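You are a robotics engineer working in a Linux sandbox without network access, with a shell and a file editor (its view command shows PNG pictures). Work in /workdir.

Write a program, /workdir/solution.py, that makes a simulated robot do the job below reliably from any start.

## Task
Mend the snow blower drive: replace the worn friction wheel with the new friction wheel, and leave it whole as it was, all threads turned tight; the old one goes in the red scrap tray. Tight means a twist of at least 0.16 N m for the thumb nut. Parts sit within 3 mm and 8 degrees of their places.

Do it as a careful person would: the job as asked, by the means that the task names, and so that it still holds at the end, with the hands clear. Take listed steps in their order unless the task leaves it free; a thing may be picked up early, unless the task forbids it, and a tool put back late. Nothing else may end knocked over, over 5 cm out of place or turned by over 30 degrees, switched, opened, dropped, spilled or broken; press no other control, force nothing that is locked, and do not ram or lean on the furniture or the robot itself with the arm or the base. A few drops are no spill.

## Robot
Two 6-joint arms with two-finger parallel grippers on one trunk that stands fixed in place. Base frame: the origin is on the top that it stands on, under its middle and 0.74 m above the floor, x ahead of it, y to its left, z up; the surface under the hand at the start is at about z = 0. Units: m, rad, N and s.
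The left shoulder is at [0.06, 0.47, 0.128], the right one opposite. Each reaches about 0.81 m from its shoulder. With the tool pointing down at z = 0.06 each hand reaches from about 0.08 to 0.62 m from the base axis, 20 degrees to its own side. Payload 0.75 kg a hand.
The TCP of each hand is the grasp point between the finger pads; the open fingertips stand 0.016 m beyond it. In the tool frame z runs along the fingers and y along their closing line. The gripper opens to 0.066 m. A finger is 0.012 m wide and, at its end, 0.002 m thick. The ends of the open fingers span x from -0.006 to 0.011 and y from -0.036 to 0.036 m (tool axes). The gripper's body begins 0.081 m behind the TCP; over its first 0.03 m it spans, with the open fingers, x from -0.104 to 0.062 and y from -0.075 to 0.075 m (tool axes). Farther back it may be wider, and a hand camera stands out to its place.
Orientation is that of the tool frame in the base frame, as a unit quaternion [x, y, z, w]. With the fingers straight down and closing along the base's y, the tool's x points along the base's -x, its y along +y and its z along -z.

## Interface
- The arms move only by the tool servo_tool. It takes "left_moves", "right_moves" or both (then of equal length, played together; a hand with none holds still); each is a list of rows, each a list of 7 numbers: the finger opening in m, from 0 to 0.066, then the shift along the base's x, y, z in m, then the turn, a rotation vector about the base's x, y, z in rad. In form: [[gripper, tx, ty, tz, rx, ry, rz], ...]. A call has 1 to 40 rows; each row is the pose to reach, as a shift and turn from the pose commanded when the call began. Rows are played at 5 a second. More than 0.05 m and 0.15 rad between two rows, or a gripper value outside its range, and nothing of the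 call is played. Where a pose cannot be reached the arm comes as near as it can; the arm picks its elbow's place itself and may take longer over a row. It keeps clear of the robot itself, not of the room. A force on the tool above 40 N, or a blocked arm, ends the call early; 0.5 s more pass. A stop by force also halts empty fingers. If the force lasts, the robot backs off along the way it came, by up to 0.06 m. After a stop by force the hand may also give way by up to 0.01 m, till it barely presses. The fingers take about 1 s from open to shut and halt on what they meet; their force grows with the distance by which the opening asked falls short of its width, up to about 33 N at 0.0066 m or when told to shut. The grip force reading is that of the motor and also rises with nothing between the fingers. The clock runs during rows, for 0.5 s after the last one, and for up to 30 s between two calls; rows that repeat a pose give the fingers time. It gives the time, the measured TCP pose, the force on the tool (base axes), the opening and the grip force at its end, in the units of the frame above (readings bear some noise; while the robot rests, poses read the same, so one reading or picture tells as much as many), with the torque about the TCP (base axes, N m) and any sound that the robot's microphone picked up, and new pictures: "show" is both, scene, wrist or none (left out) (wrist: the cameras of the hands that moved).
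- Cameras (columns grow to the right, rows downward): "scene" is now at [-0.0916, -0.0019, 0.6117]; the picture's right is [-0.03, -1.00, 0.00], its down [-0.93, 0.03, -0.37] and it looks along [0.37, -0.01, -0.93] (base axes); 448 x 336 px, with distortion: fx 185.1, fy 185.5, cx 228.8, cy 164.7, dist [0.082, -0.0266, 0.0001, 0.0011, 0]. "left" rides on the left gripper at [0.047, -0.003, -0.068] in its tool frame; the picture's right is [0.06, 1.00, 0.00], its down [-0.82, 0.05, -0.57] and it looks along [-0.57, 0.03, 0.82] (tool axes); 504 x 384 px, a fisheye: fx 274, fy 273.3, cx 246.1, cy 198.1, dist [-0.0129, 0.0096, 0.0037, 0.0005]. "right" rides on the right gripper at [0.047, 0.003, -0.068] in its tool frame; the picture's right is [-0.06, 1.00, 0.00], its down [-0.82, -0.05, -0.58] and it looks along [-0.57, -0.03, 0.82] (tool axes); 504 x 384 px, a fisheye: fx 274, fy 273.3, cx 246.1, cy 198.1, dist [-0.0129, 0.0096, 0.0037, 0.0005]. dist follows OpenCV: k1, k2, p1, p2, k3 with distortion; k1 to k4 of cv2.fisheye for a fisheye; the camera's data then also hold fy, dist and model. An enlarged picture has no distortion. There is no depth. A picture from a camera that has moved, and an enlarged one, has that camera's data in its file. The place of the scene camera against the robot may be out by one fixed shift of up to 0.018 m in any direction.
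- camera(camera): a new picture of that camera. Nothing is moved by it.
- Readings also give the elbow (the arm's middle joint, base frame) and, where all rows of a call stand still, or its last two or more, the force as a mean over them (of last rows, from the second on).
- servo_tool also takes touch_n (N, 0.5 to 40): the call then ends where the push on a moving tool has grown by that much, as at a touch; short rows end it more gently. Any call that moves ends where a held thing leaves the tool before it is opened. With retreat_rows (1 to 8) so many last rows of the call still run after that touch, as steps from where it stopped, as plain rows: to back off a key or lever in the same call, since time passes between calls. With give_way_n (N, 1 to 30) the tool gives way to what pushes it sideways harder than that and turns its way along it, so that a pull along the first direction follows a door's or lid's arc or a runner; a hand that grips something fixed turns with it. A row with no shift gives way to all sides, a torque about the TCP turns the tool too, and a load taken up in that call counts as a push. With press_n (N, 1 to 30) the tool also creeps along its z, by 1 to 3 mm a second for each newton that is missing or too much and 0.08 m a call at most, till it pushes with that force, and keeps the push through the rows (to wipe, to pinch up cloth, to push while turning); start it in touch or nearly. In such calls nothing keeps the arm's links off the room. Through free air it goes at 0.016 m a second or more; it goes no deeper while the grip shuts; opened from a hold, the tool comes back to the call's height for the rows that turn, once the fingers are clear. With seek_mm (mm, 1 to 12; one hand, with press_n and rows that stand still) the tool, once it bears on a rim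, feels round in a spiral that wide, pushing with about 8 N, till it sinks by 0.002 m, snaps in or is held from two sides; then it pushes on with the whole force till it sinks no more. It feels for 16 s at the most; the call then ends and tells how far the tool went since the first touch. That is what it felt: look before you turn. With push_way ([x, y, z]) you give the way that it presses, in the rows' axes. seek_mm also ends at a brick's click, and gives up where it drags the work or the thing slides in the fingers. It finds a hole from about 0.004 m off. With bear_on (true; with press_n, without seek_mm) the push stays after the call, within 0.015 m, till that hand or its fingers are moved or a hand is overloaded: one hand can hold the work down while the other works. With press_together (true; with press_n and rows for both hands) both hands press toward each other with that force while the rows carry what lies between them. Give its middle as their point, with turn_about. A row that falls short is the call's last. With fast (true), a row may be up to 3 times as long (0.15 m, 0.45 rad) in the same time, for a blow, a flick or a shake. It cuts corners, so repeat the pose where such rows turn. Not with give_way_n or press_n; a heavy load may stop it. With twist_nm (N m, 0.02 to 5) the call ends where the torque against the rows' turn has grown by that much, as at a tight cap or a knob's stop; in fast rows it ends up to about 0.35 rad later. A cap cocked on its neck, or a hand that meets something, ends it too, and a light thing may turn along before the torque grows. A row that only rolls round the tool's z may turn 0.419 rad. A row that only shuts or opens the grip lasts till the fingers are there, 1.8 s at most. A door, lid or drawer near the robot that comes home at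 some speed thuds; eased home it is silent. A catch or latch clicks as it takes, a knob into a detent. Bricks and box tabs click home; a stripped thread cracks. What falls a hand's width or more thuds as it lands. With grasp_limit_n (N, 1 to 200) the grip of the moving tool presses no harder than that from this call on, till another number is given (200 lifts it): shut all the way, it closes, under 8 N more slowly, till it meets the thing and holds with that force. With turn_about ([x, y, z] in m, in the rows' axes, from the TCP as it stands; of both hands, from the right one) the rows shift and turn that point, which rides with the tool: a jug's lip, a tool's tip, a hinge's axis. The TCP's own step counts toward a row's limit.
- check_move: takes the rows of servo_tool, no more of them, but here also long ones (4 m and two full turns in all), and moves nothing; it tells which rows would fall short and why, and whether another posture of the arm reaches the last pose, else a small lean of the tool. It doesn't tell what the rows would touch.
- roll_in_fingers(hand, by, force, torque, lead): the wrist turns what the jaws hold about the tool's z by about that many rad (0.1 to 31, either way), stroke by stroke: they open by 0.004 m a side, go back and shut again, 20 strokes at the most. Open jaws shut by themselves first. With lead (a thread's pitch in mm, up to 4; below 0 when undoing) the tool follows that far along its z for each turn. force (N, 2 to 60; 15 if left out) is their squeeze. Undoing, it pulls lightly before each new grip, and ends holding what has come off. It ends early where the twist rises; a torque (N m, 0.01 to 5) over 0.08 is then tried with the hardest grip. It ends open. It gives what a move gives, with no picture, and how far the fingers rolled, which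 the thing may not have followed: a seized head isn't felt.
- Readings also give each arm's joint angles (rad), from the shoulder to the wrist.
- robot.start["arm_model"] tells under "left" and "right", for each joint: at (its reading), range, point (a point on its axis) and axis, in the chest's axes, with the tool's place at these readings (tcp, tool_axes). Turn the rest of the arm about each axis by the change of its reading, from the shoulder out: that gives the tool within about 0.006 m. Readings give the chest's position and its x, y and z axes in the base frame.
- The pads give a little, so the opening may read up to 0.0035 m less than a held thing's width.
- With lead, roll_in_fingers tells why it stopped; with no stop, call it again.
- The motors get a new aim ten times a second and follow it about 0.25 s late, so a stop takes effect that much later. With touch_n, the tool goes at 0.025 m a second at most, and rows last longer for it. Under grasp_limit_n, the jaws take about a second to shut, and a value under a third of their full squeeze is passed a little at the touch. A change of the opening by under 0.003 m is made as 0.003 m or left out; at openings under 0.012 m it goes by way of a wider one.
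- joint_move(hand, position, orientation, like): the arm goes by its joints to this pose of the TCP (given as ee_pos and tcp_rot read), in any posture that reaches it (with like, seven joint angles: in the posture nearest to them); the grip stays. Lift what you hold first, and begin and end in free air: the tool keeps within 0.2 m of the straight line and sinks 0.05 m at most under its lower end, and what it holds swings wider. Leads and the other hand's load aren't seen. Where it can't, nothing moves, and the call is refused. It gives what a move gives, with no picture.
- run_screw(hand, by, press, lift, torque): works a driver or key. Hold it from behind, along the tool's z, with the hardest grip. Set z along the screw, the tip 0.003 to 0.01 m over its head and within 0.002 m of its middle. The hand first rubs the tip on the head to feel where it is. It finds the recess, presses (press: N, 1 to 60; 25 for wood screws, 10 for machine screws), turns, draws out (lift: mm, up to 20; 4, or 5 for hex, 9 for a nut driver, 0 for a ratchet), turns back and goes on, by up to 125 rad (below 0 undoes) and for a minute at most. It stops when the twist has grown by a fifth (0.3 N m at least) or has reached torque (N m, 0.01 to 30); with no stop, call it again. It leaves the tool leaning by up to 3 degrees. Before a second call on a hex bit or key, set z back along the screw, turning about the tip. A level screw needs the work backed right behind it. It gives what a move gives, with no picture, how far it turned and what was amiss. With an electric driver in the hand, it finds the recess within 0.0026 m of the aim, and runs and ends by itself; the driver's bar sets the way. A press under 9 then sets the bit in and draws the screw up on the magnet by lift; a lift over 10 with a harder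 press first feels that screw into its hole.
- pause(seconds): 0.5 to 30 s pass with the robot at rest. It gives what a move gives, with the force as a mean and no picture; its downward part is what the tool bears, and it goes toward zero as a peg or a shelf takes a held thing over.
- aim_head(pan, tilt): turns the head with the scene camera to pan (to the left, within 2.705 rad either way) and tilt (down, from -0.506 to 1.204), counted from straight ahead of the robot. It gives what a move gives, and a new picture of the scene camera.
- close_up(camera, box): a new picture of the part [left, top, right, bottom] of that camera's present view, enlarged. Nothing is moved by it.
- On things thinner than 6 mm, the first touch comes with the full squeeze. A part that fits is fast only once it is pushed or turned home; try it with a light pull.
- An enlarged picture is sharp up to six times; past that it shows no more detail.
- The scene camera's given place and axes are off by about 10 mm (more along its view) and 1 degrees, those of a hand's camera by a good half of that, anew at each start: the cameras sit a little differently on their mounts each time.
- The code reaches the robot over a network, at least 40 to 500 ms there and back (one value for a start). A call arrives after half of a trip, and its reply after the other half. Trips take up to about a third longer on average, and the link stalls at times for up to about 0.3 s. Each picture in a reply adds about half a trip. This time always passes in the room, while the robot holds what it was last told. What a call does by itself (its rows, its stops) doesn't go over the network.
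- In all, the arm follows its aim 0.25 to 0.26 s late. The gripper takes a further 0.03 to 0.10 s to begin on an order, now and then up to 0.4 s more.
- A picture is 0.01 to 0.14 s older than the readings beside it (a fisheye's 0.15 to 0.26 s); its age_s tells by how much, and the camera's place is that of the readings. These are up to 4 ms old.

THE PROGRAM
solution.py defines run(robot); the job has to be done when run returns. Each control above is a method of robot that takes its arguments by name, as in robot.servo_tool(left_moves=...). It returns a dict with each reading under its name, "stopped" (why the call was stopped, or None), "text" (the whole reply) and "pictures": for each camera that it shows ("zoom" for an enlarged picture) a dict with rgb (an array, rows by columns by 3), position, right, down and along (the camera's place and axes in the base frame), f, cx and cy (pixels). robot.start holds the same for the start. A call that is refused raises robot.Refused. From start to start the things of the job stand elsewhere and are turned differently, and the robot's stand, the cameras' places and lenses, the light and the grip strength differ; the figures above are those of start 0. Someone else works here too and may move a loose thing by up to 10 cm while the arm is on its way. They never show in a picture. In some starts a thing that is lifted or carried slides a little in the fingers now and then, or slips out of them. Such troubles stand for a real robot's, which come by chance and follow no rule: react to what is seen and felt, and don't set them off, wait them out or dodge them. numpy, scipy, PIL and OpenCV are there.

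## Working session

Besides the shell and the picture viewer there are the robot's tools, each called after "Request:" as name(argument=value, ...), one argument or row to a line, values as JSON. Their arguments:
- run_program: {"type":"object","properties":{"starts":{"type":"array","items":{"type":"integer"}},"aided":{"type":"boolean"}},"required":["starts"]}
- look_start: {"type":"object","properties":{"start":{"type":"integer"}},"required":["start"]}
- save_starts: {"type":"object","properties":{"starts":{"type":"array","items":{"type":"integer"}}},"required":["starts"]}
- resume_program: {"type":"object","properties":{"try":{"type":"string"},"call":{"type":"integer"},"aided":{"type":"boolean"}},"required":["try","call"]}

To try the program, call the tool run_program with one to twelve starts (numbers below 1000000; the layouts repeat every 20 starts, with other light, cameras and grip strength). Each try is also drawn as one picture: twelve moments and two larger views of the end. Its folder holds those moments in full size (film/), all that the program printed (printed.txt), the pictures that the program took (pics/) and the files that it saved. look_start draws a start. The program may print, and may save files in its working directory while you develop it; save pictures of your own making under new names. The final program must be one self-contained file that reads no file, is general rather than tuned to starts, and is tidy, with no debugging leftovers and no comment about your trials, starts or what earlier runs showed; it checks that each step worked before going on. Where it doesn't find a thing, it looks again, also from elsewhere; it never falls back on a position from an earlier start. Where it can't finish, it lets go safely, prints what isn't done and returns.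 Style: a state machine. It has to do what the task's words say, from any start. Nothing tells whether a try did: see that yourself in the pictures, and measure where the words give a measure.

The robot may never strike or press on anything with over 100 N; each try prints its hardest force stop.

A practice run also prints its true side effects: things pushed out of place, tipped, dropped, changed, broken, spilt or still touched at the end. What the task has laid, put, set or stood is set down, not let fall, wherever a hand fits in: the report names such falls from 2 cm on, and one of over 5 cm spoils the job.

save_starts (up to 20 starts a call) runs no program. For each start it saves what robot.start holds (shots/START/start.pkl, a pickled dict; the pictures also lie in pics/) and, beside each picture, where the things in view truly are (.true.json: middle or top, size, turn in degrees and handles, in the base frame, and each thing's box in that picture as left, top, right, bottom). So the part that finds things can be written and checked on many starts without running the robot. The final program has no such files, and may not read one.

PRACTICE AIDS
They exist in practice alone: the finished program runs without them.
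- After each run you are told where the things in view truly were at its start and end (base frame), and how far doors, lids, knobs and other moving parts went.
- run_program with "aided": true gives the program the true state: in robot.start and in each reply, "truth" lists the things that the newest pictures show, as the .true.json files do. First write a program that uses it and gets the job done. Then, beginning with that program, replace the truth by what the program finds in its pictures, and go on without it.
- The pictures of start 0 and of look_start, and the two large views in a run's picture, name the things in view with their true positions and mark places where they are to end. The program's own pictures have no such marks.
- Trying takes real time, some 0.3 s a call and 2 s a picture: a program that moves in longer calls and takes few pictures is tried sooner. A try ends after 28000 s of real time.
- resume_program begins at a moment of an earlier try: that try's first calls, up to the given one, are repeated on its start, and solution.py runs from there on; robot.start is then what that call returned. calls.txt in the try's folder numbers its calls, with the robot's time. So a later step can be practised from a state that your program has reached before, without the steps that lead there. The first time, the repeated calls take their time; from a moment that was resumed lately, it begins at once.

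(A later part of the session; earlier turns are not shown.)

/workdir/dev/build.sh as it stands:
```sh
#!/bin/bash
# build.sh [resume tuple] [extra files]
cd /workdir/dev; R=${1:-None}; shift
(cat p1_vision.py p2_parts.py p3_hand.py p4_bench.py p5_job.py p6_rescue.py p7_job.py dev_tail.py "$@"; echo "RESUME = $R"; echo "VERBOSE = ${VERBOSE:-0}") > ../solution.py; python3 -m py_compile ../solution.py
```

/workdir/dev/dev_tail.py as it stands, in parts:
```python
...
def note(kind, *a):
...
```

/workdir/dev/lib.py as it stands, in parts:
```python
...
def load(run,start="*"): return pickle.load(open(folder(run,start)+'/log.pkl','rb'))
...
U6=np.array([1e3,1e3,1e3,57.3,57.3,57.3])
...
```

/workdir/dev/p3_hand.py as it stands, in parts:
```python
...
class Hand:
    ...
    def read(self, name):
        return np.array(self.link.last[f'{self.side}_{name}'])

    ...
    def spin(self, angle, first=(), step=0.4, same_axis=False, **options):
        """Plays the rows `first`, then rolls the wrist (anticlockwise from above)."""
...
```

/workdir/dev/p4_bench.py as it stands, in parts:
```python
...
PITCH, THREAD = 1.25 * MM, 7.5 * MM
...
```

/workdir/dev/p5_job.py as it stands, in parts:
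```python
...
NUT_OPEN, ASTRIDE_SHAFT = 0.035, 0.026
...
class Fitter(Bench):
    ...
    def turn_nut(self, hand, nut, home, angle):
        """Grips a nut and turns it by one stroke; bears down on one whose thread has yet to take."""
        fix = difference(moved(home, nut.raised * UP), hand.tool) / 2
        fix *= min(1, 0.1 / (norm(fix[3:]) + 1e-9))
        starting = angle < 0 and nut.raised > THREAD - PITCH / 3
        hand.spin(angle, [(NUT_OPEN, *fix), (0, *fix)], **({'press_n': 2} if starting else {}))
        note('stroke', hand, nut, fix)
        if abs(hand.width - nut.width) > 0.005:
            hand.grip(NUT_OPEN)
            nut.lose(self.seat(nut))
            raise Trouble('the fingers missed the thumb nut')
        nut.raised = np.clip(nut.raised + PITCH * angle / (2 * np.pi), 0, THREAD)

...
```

```bash
cd /workdir/runs/047_start18 && cut -c1-220 notes.txt | head -60; cd ../027_start18; awk '$1>=682 && $1<=760' notes.txt | cut -c1-220 | head -50
```

```text
687 sag [-0.2,0.1,0.0] [-0.2,-1.2,0.0]
689 drive r 1.00 collar:0.73 foot:0.86 nut:1.00 plate:0.70 post:1.00 rim:0.26 stud:1.00 tyre:1.00 x[-0.6,-1.6,-0.3,-0.3,0.6,0.4] err[-1.0,-2.3,0.1,0.3,-1.1,0.9] z159 hd-10
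691 drive r 0.99 collar:0.89 foot:0.86 nut:0.98 plate:0.64 post:1.00 rim:0.16 stud:1.00 tyre:1.00 x[0.3,0.1,0.4,0.1,0.2,-0.0] err[-0.4,-0.7,0.4,0.6,-1.7,0.5] z121 hd-10
691 confirm thumb nut 0.95 [-0.5,0.2,0.8]
698 stroke 7.50 miss [0.6,-0.6,-1.8,-1.1,0.4,-0.1] hd -87 F[0.2,-0.8,1.6] T[0.02,-0.21,0.06] w25.2   [([0.215, 0.043, 0.08], -74.0, 0)]
700 stroke 7.23 miss [2.5,-0.3,1.1,-0.8,0.0,0.8] hd -88 F[0.2,2.2,8.9] T[-0.06,-0.31,0.08] w25.6   [([0.215, 0.043, 0.08], -151.0, 0)]
702 stroke 6.96 miss [1.5,0.4,10.0,-0.1,0.2,1.2] hd -88 F[1.2,2.5,-0.6] T[0.16,-0.19,0.09] w23.8   [([0.215, 0.043, 0.08], 132.0, 0)]
704 stroke 6.68 miss [1.2,-0.0,12.0,0.7,0.1,0.7] hd -88 F[2.0,4.9,-8.8] T[0.21,0.2,0.06] w23.4   [([0.215, 0.043, 0.079], 54.0, 0)]
706 stroke 6.41 miss [3.0,-0.5,6.9,0.4,-0.2,0.5] hd -88 F[1.2,5.2,-6.4] T[0.22,0.27,0.07] w25.2   [([0.215, 0.043, 0.079], -23.0, 0)]
708 stroke 6.14 miss [1.5,-0.7,2.9,0.1,0.0,0.8] hd -88 F[0.4,2.1,-4.1] T[0.29,0.17,0.09] w25.2   [([0.215, 0.043, 0.079], -101.0, 0)]
710 stroke 5.87 miss [0.3,-0.0,1.7,-0.0,-0.1,0.5] hd -88 F[-0.5,1.3,-4.2] T[0.24,0.21,0.06] w25.6   [([0.215, 0.043, 0.079], -178.0, 0)]
712 stroke 5.59 miss [-0.1,-1.1,-0.2,0.0,0.1,0.8] hd -88 F[-1.0,-0.2,-3.8] T[0.28,0.04,0.07] w25.2   [([0.215, 0.043, 0.078], 104.0, 0)]
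714 stroke 5.32 miss [0.6,-0.1,0.6,0.1,0.0,0.8] hd -88 F[0.4,1.6,-3.6] T[0.26,0.17,0.04] w25.6   [([0.215, 0.043, 0.078], 26.0, 0)]
716 stroke 5.05 miss [-0.8,-0.3,-0.2,-0.0,-0.1,0.9] hd -88 F[0.0,-0.7,-4.9] T[0.32,0.06,0.11] w25.6   [([0.215, 0.043, 0.078], -52.0, 0)]
718 stroke 4.78 miss [0.2,0.2,-0.7,-0.0,-0.2,0.7] hd -88 F[-1.0,-0.3,-4.2] T[0.32,-0.08,0.08] w25.6   [([0.215, 0.043, 0.077], -129.0, 0)]
720 stroke 4.51 miss [0.1,-0.1,-0.4,0.1,-0.1,1.0] hd -88 F[-0.1,2.3,-4.6] T[0.24,0.24,0.09] w25.6   [([0.215, 0.043, 0.077], 153.0, 0)]
722 stroke 4.23 miss [-0.3,1.0,-0.4,0.2,-0.2,0.7] hd -88 F[-0.4,-0.2,-5.7] T[0.31,0.01,0.04] w25.6   [([0.215, 0.043, 0.077], 76.0, 0)]
724 stroke 3.96 miss [-0.4,-0.6,-0.6,0.0,0.2,0.7] hd -88 F[-0.1,1.0,-5.6] T[0.32,-0.12,0.06] w25.2   [([0.215, 0.043, 0.077], -2.0, 0)]
726 stroke 3.69 miss [0.9,-0.2,-0.6,0.0,0.2,0.9] hd -88 F[-0.3,3.2,-2.3] T[0.22,0.1,0.06] w25.6   [([0.215, 0.043, 0.076], -80.0, 0)]
728 stroke 3.42 miss [-0.5,-0.0,-0.5,-0.0,-0.2,0.9] hd -88 F[-0.3,0.8,-2.0] T[0.26,0.08,0.08] w25.6   [([0.215, 0.043, 0.076], -157.0, 0)]
730 stroke 3.15 miss [0.4,0.2,-0.7,0.2,-0.1,0.4] hd -88 F[-0.6,1.3,-2.9] T[0.27,0.15,0.06] w25.2   [([0.215, 0.043, 0.076], 125.0, 0)]
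732 stroke 2.87 miss [0.0,-0.0,-0.1,0.0,0.1,0.4] hd -88 F[1.0,1.8,-5.6] T[0.3,0.16,0.06] w25.6   [([0.215, 0.043, 0.076], 47.0, 0)]
734 stroke 2.60 miss [-0.1,0.9,-0.9,0.1,-0.1,0.8] hd -88 F[-1.4,-0.1,-1.9] T[0.27,0.1,0.06] w25.2   [([0.215, 0.043, 0.075], -30.0, 0)]
736 stroke 2.33 miss [-0.1,-0.4,-0.3,-0.2,-0.0,0.7] hd -88 F[-0.4,0.4,-5.9] T[0.32,-0.18,0.04] w25.6   [([0.215, 0.043, 0.075], -108.0, 0)]
738 stroke 2.06 miss [-0.1,0.6,-0.3,0.3,-0.1,0.7] hd -88 F[-0.9,0.3,-5.0] T[0.3,0.15,0.07] w25.6   [([0.215, 0.043, 0.075], 175.0, 0)]
740 stroke 1.78 miss [0.3,-0.0,-0.5,-0.1,0.2,0.5] hd -88 F[1.1,3.0,-2.5] T[0.22,-0.11,0.05] w25.2   [([0.215, 0.043, 0.074], 97.0, 0)]
742 stroke 1.51 miss [0.0,-0.4,-0.3,-0.2,0.2,0.6] hd -88 F[-1.1,1.8,-4.8] T[0.25,0.02,0.04] w25.2   [([0.215, 0.043, 0.074], 20.0, 0)]
744 stroke 1.24 miss [0.4,1.0,-1.1,0.3,-0.2,0.9] hd -88 F[-0.6,-0.3,-2.6] T[0.23,0.07,0.04] w25.6   [([0.215, 0.043, 0.074], -58.0, 0)]
746 stroke 0.97 miss [-0.4,-0.7,-0.0,-0.1,-0.1,0.7] hd -88 F[0.4,0.8,-3.1] T[0.29,0.13,0.01] w25.6   [([0.215, 0.043, 0.074], -135.0, 0)]
748 stroke 0.70 miss [-0.5,-0.2,-0.6,-0.1,-0.1,0.7] hd -88 F[-1.3,1.1,-3.7] T[0.29,0.03,0.04] w25.2   [([0.215, 0.043, 0.073], 147.0, 0)]
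750 stroke 0.42 miss [0.1,0.4,-1.0,0.1,0.0,0.7] hd -10 F[0.7,4.2,-0.1] T[-0.16,-0.05,-0.07] w25.6   [([0.215, 0.043, 0.073], 147.0, 0)]
751 twist 0.12 left 0 F[-0.2,0.9,-2.5] T[0.26,0.16,0.11] w25.6   [([0.215, 0.043, 0.073], 69.0, 0)]
753 stroke 0.15 miss [0.1,-0.6,-0.4,-0.1,0.1,0.7] hd -10 F[0.4,6.0,0.5] T[-0.09,-0.03,-0.07] w25.2   [([0.215, 0.043, 0.073], 69.0, 0)]
754 twist -0.33 left 4 F[-1.7,-0.7,0.1] T[-0.02,0.08,-0.33] w25.2 row 15 (right hand): the torque grew by the amount asked  [([0.215, 0.043, 0.073], -5.0, 0)]
756 stroke 0.00 miss [2.6,-0.9,4.7,0.1,-0.1,-0.7] hd -9 F[1.7,2.5,0.3] T[0.01,0.01,-0.03] w25.6   [([0.215, 0.043, 0.073], -5.0, 0)]
757 twist -0.34 left 75 F[-1.4,-0.9,-0.6] T[0.04,-0.02,-0.34] w25.6 row 4 (right hand): the torque grew by the amount asked  [([0.215, 0.043, 0.073], -8.0, 0)]
758 twist 0.32 left 72 F[1.0,0.7,0.1] T[-0.07,0.04,0.32] w25.6   [([0.215, 0.043, 0.073], -12.0, 0)]
759 twist 0.56 left 68 F[0.9,1.2,0.2] T[-0.03,0.03,0.56] w25.6   [([0.215, 0.043, 0.073], -12.0, 0)]
760 twist 0.05 left 0 F[0.0,0.8,0.0] T[-0.02,-0.02,0.05] w35.3   [([0.215, 0.043, 0.073], -12.0, 0)]
682 release thumb nut [214.9,38.4,100.5] F[-0.4,-2.1,-1.3] T[0.02,-0.01,0.0] w35.3   [([0.215, 0.043, 0.08], 4.0, 0)]
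682 state === SCREW_NUTS t=1195 wall=459
687 sag [-0.0,0.3,-0.0] [-0.1,-1.4,0.0]
690 drive r 1.00 collar:0.83 foot:1.00 nut:1.00 plate:0.72 post:1.00 rim:0.26 stud:1.00 tyre:1.00 x[-0.6,-1.5,-0.1,-0.3,0.6,0.4] err[-1.0,-2.3,0.1,0.3,-1.1,0.9] z159 hd-10
693 drive r 0.99 collar:0.83 foot:0.89 nut:0.98 plate:0.71 post:0.93 rim:0.21 stud:0.96 tyre:1.00 x[-0.1,0.0,0.2,0.0,0.2,0.0] err[-0.4,-0.8,0.2,0.6,-1.6,0.4] z125 hd-10
700 stroke 7.50 miss [0.2,1.0,1.1,-1.1,0.3,-0.3] dz 8.7 hd -88 F[-1.5,-1.3,0.1] T[-0.04,0.04,0.01] w25.6   [([0.214, 0.041, 0.088], -75.0, 3)]
702 stroke 7.23 miss [2.7,-0.7,-4.7,-1.0,0.2,0.4] dz -0.6 hd -88 F[1.1,5.4,-0.3] T[0.07,-0.24,0.08] w25.6   [([0.215, 0.043, 0.08], -157.0, 0)]
704 stroke 6.96 miss [1.6,0.6,-0.7,-0.2,0.2,0.8] dz -0.1 hd -88 F[-0.4,1.4,-1.0] T[0.19,-0.11,0.04] w25.2   [([0.215, 0.043, 0.08], 126.0, 0)]
706 stroke 6.68 miss [2.0,0.3,3.9,0.4,-0.2,0.9] dz 0.0 hd -88 F[0.0,4.0,-8.2] T[0.3,-0.05,0.05] w25.6   [([0.215, 0.043, 0.08], 48.0, 0)]
708 stroke 6.41 miss [1.6,-1.0,2.4,0.1,0.1,0.7] dz -0.1 hd -88 F[1.9,4.3,-3.0] T[0.29,-0.1,0.11] w25.2   [([0.215, 0.043, 0.079], -30.0, 0)]
710 stroke 6.14 miss [0.5,-0.4,0.7,0.1,-0.1,0.9] dz -0.1 hd -88 F[0.0,1.5,-5.7] T[0.33,-0.09,0.09] w25.6   [([0.215, 0.043, 0.079], -107.0, 0)]
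712 stroke 5.87 miss [0.6,-0.2,0.4,-0.0,-0.2,1.3] dz 0.1 hd -88 F[-0.7,2.5,-6.2] T[0.33,-0.1,0.06] w25.6   [([0.215, 0.043, 0.079], 175.0, 0)]
714 stroke 5.59 miss [0.1,-0.6,-0.1,-0.0,-0.1,0.8] dz -0.1 hd -88 F[0.0,1.3,-5.8] T[0.27,-0.16,0.09] w25.2   [([0.215, 0.043, 0.078], 98.0, 0)]
716 stroke 5.32 miss [-0.3,-0.4,-1.1,0.1,0.1,0.9] dz -1.1 hd -88 F[-0.9,2.4,-4.5] T[0.21,-0.18,0.08] w25.2   [([0.215, 0.043, 0.078], 20.0, 0)]
718 stroke 5.05 miss [0.9,0.5,-0.0,-0.0,-0.1,0.9] dz 0.8 hd -88 F[-1.2,1.0,-3.9] T[0.29,-0.12,0.08] w25.6   [([0.215, 0.043, 0.078], -57.0, 0)]
720 stroke 4.78 miss [0.0,0.5,-0.7,0.1,-0.1,0.7] dz -0.9 hd -88 F[-1.1,-0.3,-5.4] T[0.29,0.0,0.07] w25.6   [([0.215, 0.043, 0.078], -135.0, 0)]
722 stroke 4.51 miss [-0.8,-0.4,-0.6,0.1,0.1,0.7] dz -0.4 hd -88 F[-0.2,1.0,-3.2] T[0.36,-0.13,0.07] w25.2   [([0.215, 0.043, 0.077], 148.0, 0)]
724 stroke 4.23 miss [0.2,0.1,-0.0,0.0,0.3,0.8] dz 0.1 hd -88 F[0.6,1.9,-4.7] T[0.28,-0.18,0.05] w25.6   [([0.215, 0.043, 0.077], 70.0, 0)]
726 stroke 3.96 miss [0.2,0.1,0.2,-0.0,-0.3,0.8] dz 0.0 hd -88 F[0.3,1.8,-6.2] T[0.32,-0.11,0.08] w25.2   [([0.215, 0.043, 0.077], -7.0, 0)]
728 stroke 3.69 miss [-0.1,0.0,-1.2,-0.0,-0.1,0.9] dz -0.2 hd -88 F[-1.1,-1.0,-4.3] T[0.3,-0.15,0.09] w25.6   [([0.215, 0.043, 0.077], -85.0, 0)]
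730 stroke 3.42 miss [0.0,-0.6,-1.5,-0.0,0.1,0.7] dz -0.2 hd -88 F[-0.7,0.9,-3.4] T[0.23,-0.09,0.09] w25.6   [([0.215, 0.043, 0.076], -162.0, 0)]
732 stroke 3.15 miss [0.6,-0.3,-0.8,0.1,0.1,1.3] dz -0.4 hd -88 F[-0.6,1.5,-3.5] T[0.26,-0.19,0.03] w25.2   [([0.215, 0.043, 0.076], 120.0, 0)]
734 stroke 2.87 miss [-0.1,0.1,0.2,0.1,0.1,0.7] dz -0.1 hd -88 F[-0.2,1.3,-4.6] T[0.25,-0.17,0.07] w25.2   [([0.215, 0.043, 0.076], 42.0, 0)]
736 stroke 2.60 miss [-0.1,0.0,-0.5,0.1,-0.1,0.9] dz -0.5 hd -88 F[0.4,1.9,-5.0] T[0.29,0.08,0.04] w25.6   [([0.215, 0.043, 0.076], -35.0, 0)]
738 stroke 2.33 miss [0.0,0.2,-0.7,-0.0,-0.1,0.8] dz -0.3 hd -88 F[-0.2,-0.9,-4.7] T[0.27,0.08,0.05] w25.6   [([0.215, 0.043, 0.075], -113.0, 0)]
740 stroke 2.06 miss [-0.5,0.3,-0.6,0.1,-0.2,0.9] dz -0.4 hd -88 F[0.4,-0.3,-4.6] T[0.27,-0.15,0.08] w25.2   [([0.215, 0.043, 0.075], 170.0, 0)]
742 stroke 1.78 miss [-0.4,-0.3,-0.3,-0.1,-0.0,0.8] dz -0.1 hd -88 F[-0.8,-0.1,-5.2] T[0.29,-0.13,0.08] w25.6   [([0.215, 0.043, 0.075], 92.0, 0)]
744 stroke 1.51 miss [0.0,0.1,-0.9,-0.0,0.1,1.3] dz -0.4 hd -88 F[0.0,0.6,-5.0] T[0.3,-0.19,0.07] w25.2   [([0.215, 0.043, 0.074], 15.0, 0)]
746 stroke 1.24 miss [-0.4,-0.1,-0.6,-0.0,-0.1,0.9] dz -0.2 hd -88 F[-0.9,-1.9,-5.3] T[0.3,-0.24,0.05] w25.6   [([0.215, 0.043, 0.074], -62.0, 0)]
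748 stroke 0.97 miss [0.2,-0.7,-0.4,0.1,-0.2,0.6] dz -0.2 hd -88 F[-0.6,0.9,-5.4] T[0.36,-0.09,0.08] w25.6   [([0.215, 0.043, 0.074], -140.0, 0)]
750 stroke 0.70 miss [0.0,-0.5,-0.3,-0.1,0.1,1.3] dz -0.1 hd -88 F[-1.5,-0.7,-4.5] T[0.33,-0.45,0.07] w25.2   [([0.215, 0.043, 0.074], 143.0, 0)]
752 stroke 0.42 miss [0.2,0.1,-1.0,-0.0,-0.0,0.5] dz 0.1 hd -10 F[1.5,5.2,-0.6] T[-0.02,0.08,0.03] w25.2   [([0.215, 0.043, 0.074], 143.0, 0)]
753 twist 0.10 left 0 F[0.3,1.8,-5.4] T[0.25,-0.16,0.1] w25.2   [([0.215, 0.043, 0.073], 65.0, 0)]
755 stroke 0.15 miss [0.2,0.9,-0.7,0.4,-0.1,0.8] dz -0.3 hd -10 F[1.4,3.5,-0.5] T[-0.03,0.04,-0.05] w25.6   [([0.215, 0.043, 0.073], 65.0, 0)]
756 twist 0.06 left 0 F[-0.7,-0.3,-4.7] T[0.28,-0.08,0.06] w25.6   [([0.215, 0.043, 0.073], -13.0, 0)]
758 stroke 0.00 miss [-0.4,-0.1,-0.4,-0.1,0.2,0.9] dz 0.2 hd -10 F[1.3,4.8,0.8] T[-0.23,-0.04,-0.07] w25.6   [([0.215, 0.043, 0.073], -12.0, 0)]
759 twist -0.34 left 18 F[-0.7,-0.3,0.3] T[0.03,-0.11,-0.34] w25.6 row 13 (right hand): the torque grew by the amount asked  [([0.215, 0.043, 0.073], -73.0, 0)]
760 twist 0.36 left 15 F[0.0,0.8,0.0] T[0.03,-0.01,0.36] w25.6   [([0.215, 0.043, 0.073], -76.0, 0)]
```

```bash
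cd /workdir/dev && python3 t17.py; cat t21.py | head -30
```

```text
78 [ 8.7  5.8  1.8  1.3  0.   0.  -0.1 -0.2 -0.3 -0.3 -0.4 -0.4 -0.4 -0.4 -0.4 -0.4 -0.5 -0.5 -0.5 -0.5 -0.5 -0.5 -0.5 -0.6 -0.6 -0.6 -0.7 -0.7 -0.7 -0.8 -0.8 -0.8 -0.8
 -0.9 -0.9 -0.9 -1.  -1.  -1.  -1.  -1.1 -1.1 -1.1 -1.1 -1.2 -1.2 -1.3 -1.3 -1.3 -1.3 -1.4 -1.4 -1.4 -1.4 -1.4 -1.5 -1.5 -1.5 -1.5 -1.6 -1.6 -1.6 -1.7 -1.7 -1.8 -1.8
 -1.8 -2.  -2.1 -2.1 -2.2 -2.3 -2.5 -2.8 -3.2 -3.7 -3.8 -4.3]
27/18 700 r dp[-1. -0.7 8.7] fix[ 0.1 0.5 0.6 -0.6 0.1 -0.1] elbow 1.00 dq[ 5. 4. -35. -7. 43.] F[-1.5, -1.3, 0.1] nut z 0.088 back 5.5
24/11 739 r dp[-1.4 -0.3 5.8] fix[-0.1 0.4 2. -0.6 0.1 -0.2] elbow 1.03 dq[ 4. 0. -21. -6. 26.] F[0.6, 1.4, 0.5] nut z 0.086 back 5.7
24/9 555 l dp[-0.5 1.3 1.8] fix[ 0.1 0. -0.2 0.4 0.5 0.1] elbow 1.23 dq[ 0. 0. -7. 2. 14.] F[-0.3, 2.1, 0.2] nut z 0.082 back 1.8
24/11 589 r dp[-1.1 3.7 1.3] fix[ 0.3 0.8 0.1 -0.7 0.5 0. ] elbow 1.13 dq[ 3. 16. -33. 3. 26.] F[0.6, 1.9, -0.3] nut z 0.08 back -2.4
24/1 555 r dp[-0.4 2.2 0. ] fix[ 0.2 0.4 -1.1 0.3 -0.2 0. ] elbow 0.87 dq[ 3. -14. 22. -5. -33.] F[3.2, 8.9, 0.5] nut z 0.08 back 1.0
40/47 551 l dp[0.9 0.2 0. ] fix[ 0.5 -0.1 -0.8 0.1 -0. 0.3] elbow 0.88 dq[ -5. -13. 21. 9. -25.] F[1.3, -4.4, 3.1] nut z 0.08 back 3.9
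24/7 553 l dp[-0.3 0.9 -0.1] fix[ 0.1 0. -0.2 0.4 0.3 0.4] elbow 0.91 dq[-2. -7. 14. 5. -8.] F[3.1, -1.9, 4.1] nut z 0.08 back 1.7
38/31 646 r dp[-0.5 0.5 -0.2] fix[-0.2 0.4 0.3 -0.6 0.1 -0. ] elbow 1.01 dq[ 6. -7. 14. -11. -19.] F[1.0, 2.6, -0.4] nut z 0.08 back 4.2
24/6 635 r dp[ 0.5 2.4 -0.3] fix[ 0.2 0.7 -1. -0.3 -0.1 -0.2] elbow 1.11 dq[ -3. 9. -16. 14. 9.] F[-2.4, -2.1, 2.2] nut z 0.08 back -2.0
40/44 535 r dp[-0.3 2.2 -0.3] fix[-0.2 0.5 -0.9 -0.5 -0.1 0.1] elbow 1.07 dq[ 6. 12. -19. -7. 14.] F[0.7, 1.4, -0.2] nut z 0.08 back -4.6
24/14 540 r dp[-0.2 0.9 -0.4] fix[ 0.1 0.3 -0.8 -0.1 -0. -0. ] elbow 1.20 dq[ -7. -16. 29. 19. -40.] F[3.0, 3.5, 9.3] nut z 0.08 back -4.9
24/4 540 r dp[ 0.5 0.1 -0.4] fix[ 0.5 0.1 -1.1 -0.4 0.2 0. ] elbow 1.06 dq[-2. -2. 6. 4. -7.] F[2.8, 1.0, 3.0] nut z 0.08 back -0.5
from lib import *
j=Job(Fake(shot(0)[0])); j.drive=flat((0.29,-0.05,0)); j.tray=flat((0.28,0.22,0)); j.room=(np.ones(GRID.shape[:2]),)*2
j.worn.state='scrapped'; j.new.state='fitted'
for part in (j.nuts[0],j.bearing,j.plate):
  for q in j.parts[:5]: q.state='fitted' if q is j.plate or part is j.bearing else 'scrapped'
  for r in ((0.075,0.085,0.095,0.105,0.12) if part is not j.plate else (0.115,0.125,0.14,0.16)):
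    out=[]
    for a in (0,-60,-120,180,100):
        part.state='lying'; part.pose=moved(j.drive,r*np.array([np.cos(a*DEG),np.sin(a*DEG),0]))
        try:
            hand,end,tool,goal=j.plan(part,part.pose,lambda h:[j.drive@flat(part.seat+0.0075*UP)])
            out.append(f"{hand.side[0]} lean{lean_to_right(inverse(tool))/DEG:.0f} met{j.drive_shape(without=part).hides(carry(inverse(j.drive)@tool,part.gripper),10*UP).sum()}")
        except Trouble:
            try: h,hd,le=j.reach_for(part); out.append(f'rescue lean{le/DEG:.0f}')
            except Trouble: out.append('none')
    print(part.name,r,out)
```

```bash
cd /workdir/dev && cat > t22.py <<'E'
from lib import *
for d,lo,hi in (('045_start18',8,24),('046_start11',8,24),('047_start18',8,22),('027_start18',694,704),('024_start11',733,742)):
    log=pickle.load(open(f'/workdir/runs/{d}/log.pkl','rb')); print(d)
    for n in range(lo,hi):
        name,k,o=log[n]
        if name!='servo_tool': continue
        side='left' if 'left_moves' in k else 'right'; R=np.array(k[side+'_moves']); b=log[n-1][2]
        print(' ',n,len(R),'w%.0f'%(R[-1,0]*1e3),np.round(R[-1,1:]*U6,1).tolist(),[x for x in k if 'moves' not in x],'z%.1f'%(o[side+'_ee_pos'][2]*1e3),np.round((np.array(o[side+'_joint angles'])-b[side+'_joint angles'])[[0,1,3,4,5]]*1e3).tolist(),o[side+'_wrist_force'])
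E
python3 t22.py
```

```text
045_start18Traceback (most recent call last):
  File "/workdir/dev/t22.py", line 8, in <module>
    print(' ',n,len(R),'w%.0f'%(R[-1,0]*1e3),np.round(R[-1,1:]*U6,1).tolist(),[x for x in k if 'moves' not in x],'z%.1f'%(o[side+'_ee_pos'][2]*1e3),np.round((np.array(o[side+'_joint angles'])-b[side+'_joint angles'])[[0,1,3,4,5]]*1e3).tolist(),o[side+'_wrist_force'])
                                                                                                                                                                                                ~^^^^^^^^^^^^^^^^^^^^^^
KeyError: 'right_joint angles'
```

```bash
cd /workdir/dev && sed -i "s/b=log\[n-1\]\[2\]/b=next(log[m][2] for m in range(n-1,-1,-1) if side+'_joint angles' in log[m][2])/" t22.py && python3 t22.py
```

```text
045_start18
  9 5 w35 [-1.0, -2.3, -33.5, -0.4, 0.7, 0.3] [] z117.7 [-3.0, -9.0, 142.0, 7.0, -115.0] [2.2, 6.0, 0.8]
  11 4 w35 [-4.2, 1.2, -8.6, 0.0, 0.0, 0.5] [] z111.2 [0.0, -3.0, 26.0, 0.0, -21.0] [2.8, 5.0, 0.9]
  12 4 w35 [-0.1, 1.4, -5.7, 0.0, 0.0, 0.1] [] z108.3 [0.0, 0.0, 10.0, 0.0, -21.0] [0.6, 4.3, 0.1]
  13 4 w35 [-0.6, -0.7, -4.4, 0.0, 0.0, 0.0] [] z100.7 [2.0, 0.0, 26.0, 0.0, -19.0] [1.4, 4.5, 0.3]
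  14 4 w35 [0.1, 0.7, -2.5, 0.0, 0.0, 0.0] [] z100.2 [0.0, 0.0, 2.0, 2.0, -7.0] [1.2, 3.3, 1.3]
  15 4 w35 [0.1, 0.3, -2.5, -0.0, -0.0, -0.0] [] z99.2 [0.0, -2.0, 5.0, 0.0, -6.0] [0.6, 4.4, 1.1]
  16 4 w0 [0.2, -0.0, -0.8, -0.1, 0.1, -0.1] [] z99.2 [0.0, 0.0, 0.0, 0.0, 0.0] [0.6, -0.1, 0.2]
  17 16 w0 [0.0, 0.0, 0.0, -2.3, 1.6, -78.3] ['twist_nm'] z98.9 [0.0, 3.0, -3.0, -5.0, 2.0] [0.1, -0.2, 0.2]
  18 7 w35 [0.0, 0.0, 0.0, 2.3, -1.6, 77.3] [] z99.8 [1.0, 0.0, -4.0, 7.0, 2.0] [0.3, 3.1, 1.0]
  19 4 w0 [0.7, -0.4, -1.2, -0.2, 0.0, 0.3] [] z99.6 [0.0, 0.0, 2.0, 0.0, 2.0] [0.6, 1.1, 1.6]
  20 16 w0 [0.0, 0.0, 0.0, -2.4, 1.6, -78.3] ['twist_nm'] z99.4 [0.0, 6.0, -12.0, -6.0, 1.0] [1.1, 2.5, 0.0]
  21 7 w35 [0.0, 0.0, 0.0, 2.4, -1.6, 77.9] [] z95.8 [0.0, 0.0, 12.0, 6.0, -3.0] [1.1, 3.8, 0.4]
  22 4 w0 [0.9, -0.3, 0.6, 0.0, -0.1, 0.4] [] z95.2 [0.0, 0.0, 4.0, 0.0, -5.0] [1.4, 6.1, 0.9]
  23 16 w0 [0.0, 0.0, 0.0, -2.5, 1.4, -78.3] ['twist_nm'] z95.1 [0.0, 8.0, -14.0, -7.0, 7.0] [2.2, 3.8, -0.8]
046_start11
  8 5 w35 [-0.9, -3.2, -27.2, 0.5, 0.5, 0.3] [] z121.8 [-6.0, -16.0, 134.0, 17.0, -113.0] [0.6, 2.8, 0.3]
  10 4 w35 [0.4, 0.3, -9.7, -0.0, -0.0, -0.0] [] z113.1 [-1.0, 0.0, 30.0, 0.0, -32.0] [1.7, 5.4, 0.4]
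  11 4 w35 [-0.1, 0.5, -5.8, 0.0, 0.0, 0.0] [] z108.2 [0.0, -2.0, 17.0, 0.0, -15.0] [1.1, 5.2, 1.4]
  12 4 w35 [0.2, 0.9, -3.6, 0.0, 0.0, 0.0] [] z103.5 [0.0, 0.0, 16.0, 0.0, -18.0] [0.2, 5.4, 0.0]
  13 4 w35 [-3.2, 2.0, -2.5, 0.0, 0.0, 0.4] [] z103.7 [0.0, 0.0, 0.0, 2.0, -1.0] [0.7, 0.7, 0.4]
  14 4 w35 [-0.3, 0.7, -2.5, 0.0, 0.0, 0.0] [] z104.0 [0.0, 0.0, 0.0, 0.0, -9.0] [0.0, 2.7, 0.3]
  15 4 w35 [-0.9, -1.4, -2.5, 0.0, 0.0, 0.0] [] z102.0 [0.0, 0.0, 7.0, 0.0, -5.0] [1.4, 3.6, 0.8]
  16 4 w35 [-0.4, -0.6, -2.5, 0.0, 0.0, 0.0] [] z97.0 [0.0, 0.0, 16.0, 0.0, -14.0] [1.3, 4.5, 1.0]
  17 4 w0 [0.1, -0.1, 1.1, -0.2, -0.1, -0.2] [] z98.1 [1.0, -1.0, -2.0, -2.0, 3.0] [0.9, 2.0, 0.0]
  18 17 w0 [0.0, 0.0, 0.0, -1.1, 4.0, -80.2] ['twist_nm'] z97.5 [4.0, 1.0, 0.0, -10.0, -7.0] [-0.1, 2.0, -1.7]
  19 7 w35 [0.0, 0.0, 0.0, 1.0, -3.9, 79.3] [] z97.7 [0.0, 0.0, 2.0, 7.0, 12.0] [-1.0, 1.3, -0.1]
  20 4 w0 [1.2, 0.6, 0.6, 0.1, -0.0, 0.4] [] z98.0 [0.0, 0.0, -4.0, 0.0, -5.0] [-0.2, 2.0, -1.5]
  21 17 w0 [0.0, 0.0, 0.0, -0.9, 3.5, -80.3] ['twist_nm'] z97.7 [3.0, 6.0, -9.0, -13.0, -2.0] [1.1, 4.9, -3.3]
  22 7 w35 [0.0, 0.0, 0.0, 0.9, -3.5, 79.8] [] z95.3 [0.0, 0.0, 9.0, 11.0, 6.0] [0.5, 3.0, -0.2]
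  23 4 w0 [1.8, -0.2, 1.7, 0.1, -0.0, 0.3] [] z95.4 [0.0, 0.0, 0.0, 2.0, -6.0] [1.3, 6.1, -0.2]
047_start18
  8 5 w35 [-1.6, -2.9, -29.6, 0.2, 0.5, 0.4] [] z120.4 [0.0, -12.0, 153.0, 10.0, -129.0] [1.4, 5.1, 0.9]
  10 4 w35 [0.8, -1.1, -9.8, -0.0, -0.0, -0.1] [] z111.5 [-3.0, -9.0, 45.0, 2.0, -37.0] [1.4, 4.8, 0.2]
  11 4 w35 [0.4, 1.4, -5.8, 0.0, 0.0, 0.0] [] z111.5 [0.0, -2.0, 2.0, 0.0, -10.0] [2.2, 3.8, 1.0]
  12 4 w35 [-0.3, -0.3, -5.8, 0.0, 0.0, 0.0] [] z104.2 [0.0, 0.0, 25.0, 0.0, -25.0] [0.5, 3.9, 0.4]
  13 4 w35 [-4.4, 1.4, -2.6, 0.0, 0.0, 0.5] [] z100.5 [0.0, 0.0, 14.0, 0.0, -10.0] [0.3, 2.7, 0.3]
  14 4 w35 [-0.1, 1.1, -2.5, 0.0, 0.0, 0.0] [] z100.5 [0.0, 0.0, 0.0, 0.0, -7.0] [1.0, 2.6, 1.4]
  15 4 w35 [-0.4, -0.4, -2.5, 0.0, 0.0, 0.0] [] z99.3 [2.0, 0.0, 5.0, 0.0, -5.0] [0.2, 3.2, 1.0]
  16 7 w0 [0.3, -0.3, -0.9, -2.3, 2.3, -78.4] ['press_n'] z98.6 [1.0, 2.0, -2.0, -7.0, 1.0] [0.2, -0.8, 1.6]
  17 7 w35 [0.0, 0.0, 0.0, 2.0, -1.7, 77.3] [] z96.1 [0.0, 0.0, 9.0, 10.0, -5.0] [0.2, -1.0, -0.1]
  18 7 w0 [1.3, -0.2, 0.6, -2.6, 1.8, -77.9] ['press_n'] z96.0 [0.0, 9.0, -16.0, -7.0, 2.0] [0.2, 2.2, 8.9]
  19 7 w35 [0.0, 0.0, 0.0, 2.3, -1.5, 77.7] [] z87.0 [0.0, 5.0, 21.0, 4.0, -11.0] [0.8, 2.3, 0.1]
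  20 7 w0 [0.8, 0.2, 5.0, -2.2, 1.2, -77.8] [] z86.9 [0.0, 14.0, -28.0, -7.0, 18.0] [1.2, 2.5, -0.6]
  21 7 w35 [0.0, 0.0, 0.0, 2.2, -1.0, 78.1] [] z84.7 [0.0, 0.0, 9.0, 3.0, 0.0] [0.6, 4.2, 0.6]
027_start18
  694 4 w35 [-0.2, -1.0, -11.6, -0.0, -0.0, -0.0] [] z114.4 [-2.0, 0.0, 37.0, 0.0, -40.0] [1.5, 5.5, 0.0]
  695 4 w35 [-0.5, -1.7, -7.1, 0.0, 0.0, 0.0] [] z107.0 [0.0, -12.0, 44.0, 0.0, -32.0] [1.2, 3.8, -0.2]
  696 4 w35 [0.3, 0.9, -3.8, 0.0, 0.0, 0.0] [] z107.0 [0.0, 0.0, 0.0, 0.0, -7.0] [0.9, 3.4, 0.6]
  697 4 w35 [-0.2, -0.1, -3.8, 0.0, 0.0, 0.0] [] z104.8 [0.0, 0.0, 8.0, 0.0, -10.0] [1.0, 4.2, 0.5]
  698 4 w35 [-0.4, -0.3, -2.8, 0.0, 0.0, 0.0] [] z101.9 [0.0, -2.0, 13.0, 0.0, -11.0] [1.4, 4.1, 0.8]
  699 4 w35 [-2.7, 0.5, -2.5, 0.0, 0.0, 0.3] [] z96.4 [0.0, 0.0, 17.0, 0.0, -15.0] [2.1, 3.9, 0.5]
  700 7 w0 [0.1, 0.5, 0.6, -2.6, 2.5, -78.5] [] z105.1 [5.0, 4.0, -35.0, -7.0, 43.0] [-1.5, -1.3, 0.1]
  701 7 w35 [0.0, 0.0, 0.0, 2.2, -2.0, 77.7] [] z101.9 [0.0, 0.0, 11.0, 10.0, -21.0] [0.9, 2.5, 1.4]
  702 7 w0 [1.4, -0.3, -2.3, -2.7, 2.4, -78.1] [] z101.3 [-2.0, 10.0, -16.0, -7.0, 4.0] [1.1, 5.4, -0.3]
  703 7 w35 [0.0, 0.0, 0.0, 2.3, -1.9, 77.8] [] z97.7 [0.0, 0.0, 10.0, 4.0, 3.0] [0.6, 2.9, 0.5]
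024_start11
  733 4 w35 [-0.1, -0.0, -5.1, 0.0, 0.0, 0.0] [] z102.5 [0.0, 0.0, 30.0, 0.0, -26.0] [1.6, 4.2, 0.1]
  734 4 w35 [-4.1, 2.8, -2.5, 0.0, 0.0, 0.5] [] z103.7 [0.0, 0.0, -4.0, 7.0, 0.0] [0.0, 1.5, 0.1]
  735 4 w35 [4.9, -0.5, -2.5, -0.0, -0.0, -0.5] [] z103.7 [0.0, 0.0, 2.0, 0.0, -3.0] [-0.3, -0.6, -0.1]
  736 4 w35 [1.4, -0.3, -2.5, -0.0, -0.0, -0.1] [] z103.6 [-2.0, 0.0, -2.0, 0.0, -4.0] [0.3, -1.1, 0.1]
  737 4 w35 [0.0, -0.6, -2.5, -0.0, -0.0, -0.0] [] z103.4 [0.0, 0.0, 2.0, 0.0, -10.0] [0.1, 1.9, 1.0]
  738 4 w35 [-5.2, -0.6, -2.5, 0.0, 0.0, 0.5] [] z95.2 [0.0, 0.0, 28.0, 0.0, -18.0] [0.7, 3.3, 1.2]
  739 7 w0 [-0.1, 0.4, 2.0, -0.9, 5.1, -80.4] [] z101.0 [4.0, 0.0, -21.0, -6.0, 26.0] [0.6, 1.4, 0.5]
  740 7 w35 [0.0, 0.0, 0.0, 0.4, -4.5, 79.6] [] z100.9 [0.0, 0.0, 2.0, 4.0, 7.0] [-0.9, -3.3, -0.3]
  741 7 w0 [1.0, 1.2, -1.0, -0.7, 4.3, -79.9] [] z100.6 [2.0, 12.0, -23.0, -5.0, 2.0] [-0.2, -0.9, 0.2]
```

```bash
cd /workdir/dev && cat > t23.py <<'E'
from lib import *
rows=[]
for f in sorted(glob.glob('/workdir/runs/0[234]*_start*')):
    run,st=int(f.split('/')[-1][:3]),f.split('start')[-1]
    if run not in (24,27,38,40): continue
    log=pickle.load(open(f+'/log.pkl','rb')); L=open(f+'/notes.txt').read().split('\n'); state=''; k=0
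    for l in L:
        if '===' in l: state=l.split()[3]; k=0
        if ' stroke ' in l:
            n=int(l.split()[0]); k+=1
            a=log[n][1]; side='left' if 'left_moves' in a else 'right'; R=np.array(a[side+'_moves'])
            if abs(R[-1,6])<0.5: continue
            try: b,c,d,e=(log[m][2][side+'_ee_pos'][2]*1e3 for m in (n-1,n,n+1,n-2))
            except KeyError: continue
            rows.append((state=='SCREW_NUTS',k,R[0,3]*1e3,c-b,d-b,b-e,np.hypot(*R[0,1:3])*1e3))
A=np.array(rows,float)
for scr in (1,0):
  for k in (1,2,3):
    B=A[(A[:,0]==scr)&(A[:,1]==k)]
    print('screw' if scr else 'undo',k,len(B))
    for lo,hi in ((-9,-1),(-1,-.5),(-.5,0),(0,.5),(.5,1.2),(1.2,9)):
        C=B[(B[:,2]>=lo)&(B[:,2]<hi)]
        if len(C): print('   fix',lo,hi,len(C),'dz top',np.round(np.sort(C[:,3])[::-1][:5],1),'min',C[:,3].min().round(1),' back top',np.round(np.sort(C[:,4])[::-1][:3],1),'min',C[:,4].min().round(1))
E
python3 t23.py; grep -n -B3 -A1 "" /workdir/runs/039_start47/calls.txt | sed -n 1,3p
```

```text
screw 1 78
   fix -9 -1 14 dz top [ 0.  -0.4 -0.5 -0.6 -0.7] min -3.2  back top [ 1.  -0.5 -1.3] min -7.2
   fix -1 -0.5 32 dz top [ 0.  -0.3 -0.3 -0.4 -0.4] min -3.8  back top [ 3.9 -2.  -2.3] min -6.3
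   fix -0.5 0 17 dz top [ 1.8 -0.1 -0.4 -0.4 -0.6] min -4.3  back top [4.5 1.8 1.7] min -6.0
   fix 0 0.5 11 dz top [ 1.3 -0.2 -0.5 -0.5 -0.9] min -2.0  back top [ 4.2 -1.8 -2.4] min -5.2
   fix 0.5 1.2 3 dz top [ 8.7 -0.5 -0.5] min -0.5  back top [ 5.5  2.  -1.4] min -1.4
   fix 1.2 9 1 dz top [5.8] min 5.8  back top [5.7] min 5.7
screw 2 78
   fix -9 -1 8 dz top [ 1.2  0.2 -0.1 -0.5 -0.5] min -1.3  back top [ 0.8 -0.5 -0.6] min -4.2
   fix -1 -0.5 4 dz top [-0.3 -0.5 -0.6 -1.6] min -1.6  back top [-0.9 -1.5 -1.6] min -2.6
   fix -0.5 0 5 dz top [-0.3 -0.5 -0.6 -0.9 -2. ] min -2.0  back top [0.6 0.3 0. ] min -2.2
   fix 0 0.5 5 dz top [ 0.1 -0.7 -0.7 -0.9 -1. ] min -1.0  back top [ 0.3  0.1 -1.1] min -2.2
   fix 0.5 1.2 19 dz top [ 0.3  0.3  0.   0.  -0.1] min -1.1  back top [1.5 1.  0.9] min -4.4
   fix 1.2 9 37 dz top [1.6 1.  1.  0.9 0.8] min -0.6  back top [2.3 2.3 2.1] min -1.0
screw 3 78
   fix -9 -1 6 dz top [-0.4 -0.6 -0.6 -0.9 -1.1] min -1.3  back top [-0.5 -0.7 -0.9] min -2.7
   fix -1 -0.5 3 dz top [-0.6 -0.7 -1.1] min -1.1  back top [ 0.1 -0.8 -1.4] min -1.4
   fix -0.5 0 5 dz top [-0.1 -0.2 -0.5 -1.  -1.1] min -1.1  back top [ 0.1 -0.2 -1.2] min -4.9
   fix 0 0.5 9 dz top [-0.2 -0.3 -0.3 -0.4 -0.4] min -0.7  back top [0.1 0.  0. ] min -1.1
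   fix 0.5 1.2 34 dz top [2.1 0.7 0.5 0.3 0.2] min -0.7  back top [2.2 1.7 1.6] min -1.6
   fix 1.2 9 21 dz top [1.7 0.8 0.6 0.4 0.4] min -0.4  back top [2.  2.  1.8] min -1.2
undo 1 81
   fix -1 -0.5 22 dz top [ 0.3  0.  -0.1 -0.2 -0.3] min -2.1  back top [ 0.3 -2.1 -2.1] min -6.6
   fix -0.5 0 25 dz top [ 0.4  0.3  0.1  0.  -0.1] min -3.8  back top [ 0.5 -0.7 -0.8] min -4.8
   fix 0 0.5 17 dz top [0.4 0.4 0.3 0.3 0.3] min -1.5  back top [1.1 0.3 0.1] min -5.5
   fix 0.5 1.2 13 dz top [1.  0.2 0.2 0.1 0.1] min -0.5  back top [1.4 0.7 0.3] min -3.7
   fix 1.2 9 4 dz top [2.9 0.3 0.1 0. ] min 0.0  back top [ 2.3  0.2 -0.2] min -1.5
undo 2 81
   fix -1 -0.5 1 dz top [1.5] min 1.5  back top [1.8] min 1.8
   fix -0.5 0 1 dz top [0.8] min 0.8  back top [-0.3] min -0.3
   fix 0 0.5 8 dz top [1.6 0.3 0.3 0.2 0.2] min -0.9  back top [1.4 0.2 0. ] min -1.9
   fix 0.5 1.2 19 dz top [1.5 1.2 0.6 0.6 0.5] min -0.9  back top [1.2 0.9 0.9] min -1.6
   fix 1.2 9 52 dz top [2.9 2.7 2.  1.8 1.8] min -0.4  back top [3.4 2.6 2.5] min -2.7
undo 3 81
   fix -9 -1 1 dz top [0.1] min 0.1  back top [-1.3] min -1.3
   fix -0.5 0 1 dz top [0.] min 0.0  back top [-0.5] min -0.5
   fix 0 0.5 5 dz top [0.4 0.3 0.3 0.3 0. ] min 0.0  back top [0.5 0.5 0.3] min -0.3
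   fix 0.5 1.2 21 dz top [1.3 1.2 0.9 0.8 0.6] min -0.1  back top [1.7 1.6 1.4] min -1.5
   fix 1.2 9 53 dz top [1.3 1.  1.  0.9 0.9] min -0.6  back top [2.6 1.8 1.7] min -1.9
1:1 2.3 s servo_tool
2:2 4.0 s servo_tool
3:3 5.8 s servo_tool
```

```bash
cd /workdir/dev && python3 - <<'E'
s=open('p5_job.py').read()
old=s[s.index("        starting = angle < 0"):s.index("        note('stroke'")]
new="""        if angle <= 0 and nut.raised == THREAD:
            fix[2] = min(fix[2], -0.001)
        hand.spin(angle, [(NUT_OPEN, *fix), (0, *fix)])
"""
s=s.replace(old,new)
open('p5_job.py','w').write(s)
E
sed -n '/def turn_nut/,/def tighten/p' p5_job.py; ./build.sh
```

```text
    def turn_nut(self, hand, nut, home, angle):
        """Grips a nut and turns it by one stroke; bears down on one whose thread has yet to take."""
        fix = difference(moved(home, nut.raised * UP), hand.tool) / 2
        fix *= min(1, 0.1 / (norm(fix[3:]) + 1e-9))
        if angle <= 0 and nut.raised == THREAD:
            fix[2] = min(fix[2], -0.001)
        hand.spin(angle, [(NUT_OPEN, *fix), (0, *fix)])
        note('stroke', hand, nut, fix)
        if abs(hand.width - nut.width) > 0.005:
            hand.grip(NUT_OPEN)
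            nut.lose(self.seat(nut))
            raise Trouble('the fingers missed the thumb nut')
        nut.raised = np.clip(nut.raised + PITCH * angle / (2 * np.pi), 0, THREAD)

    def tighten(self, hand, nut, home, angle):
```

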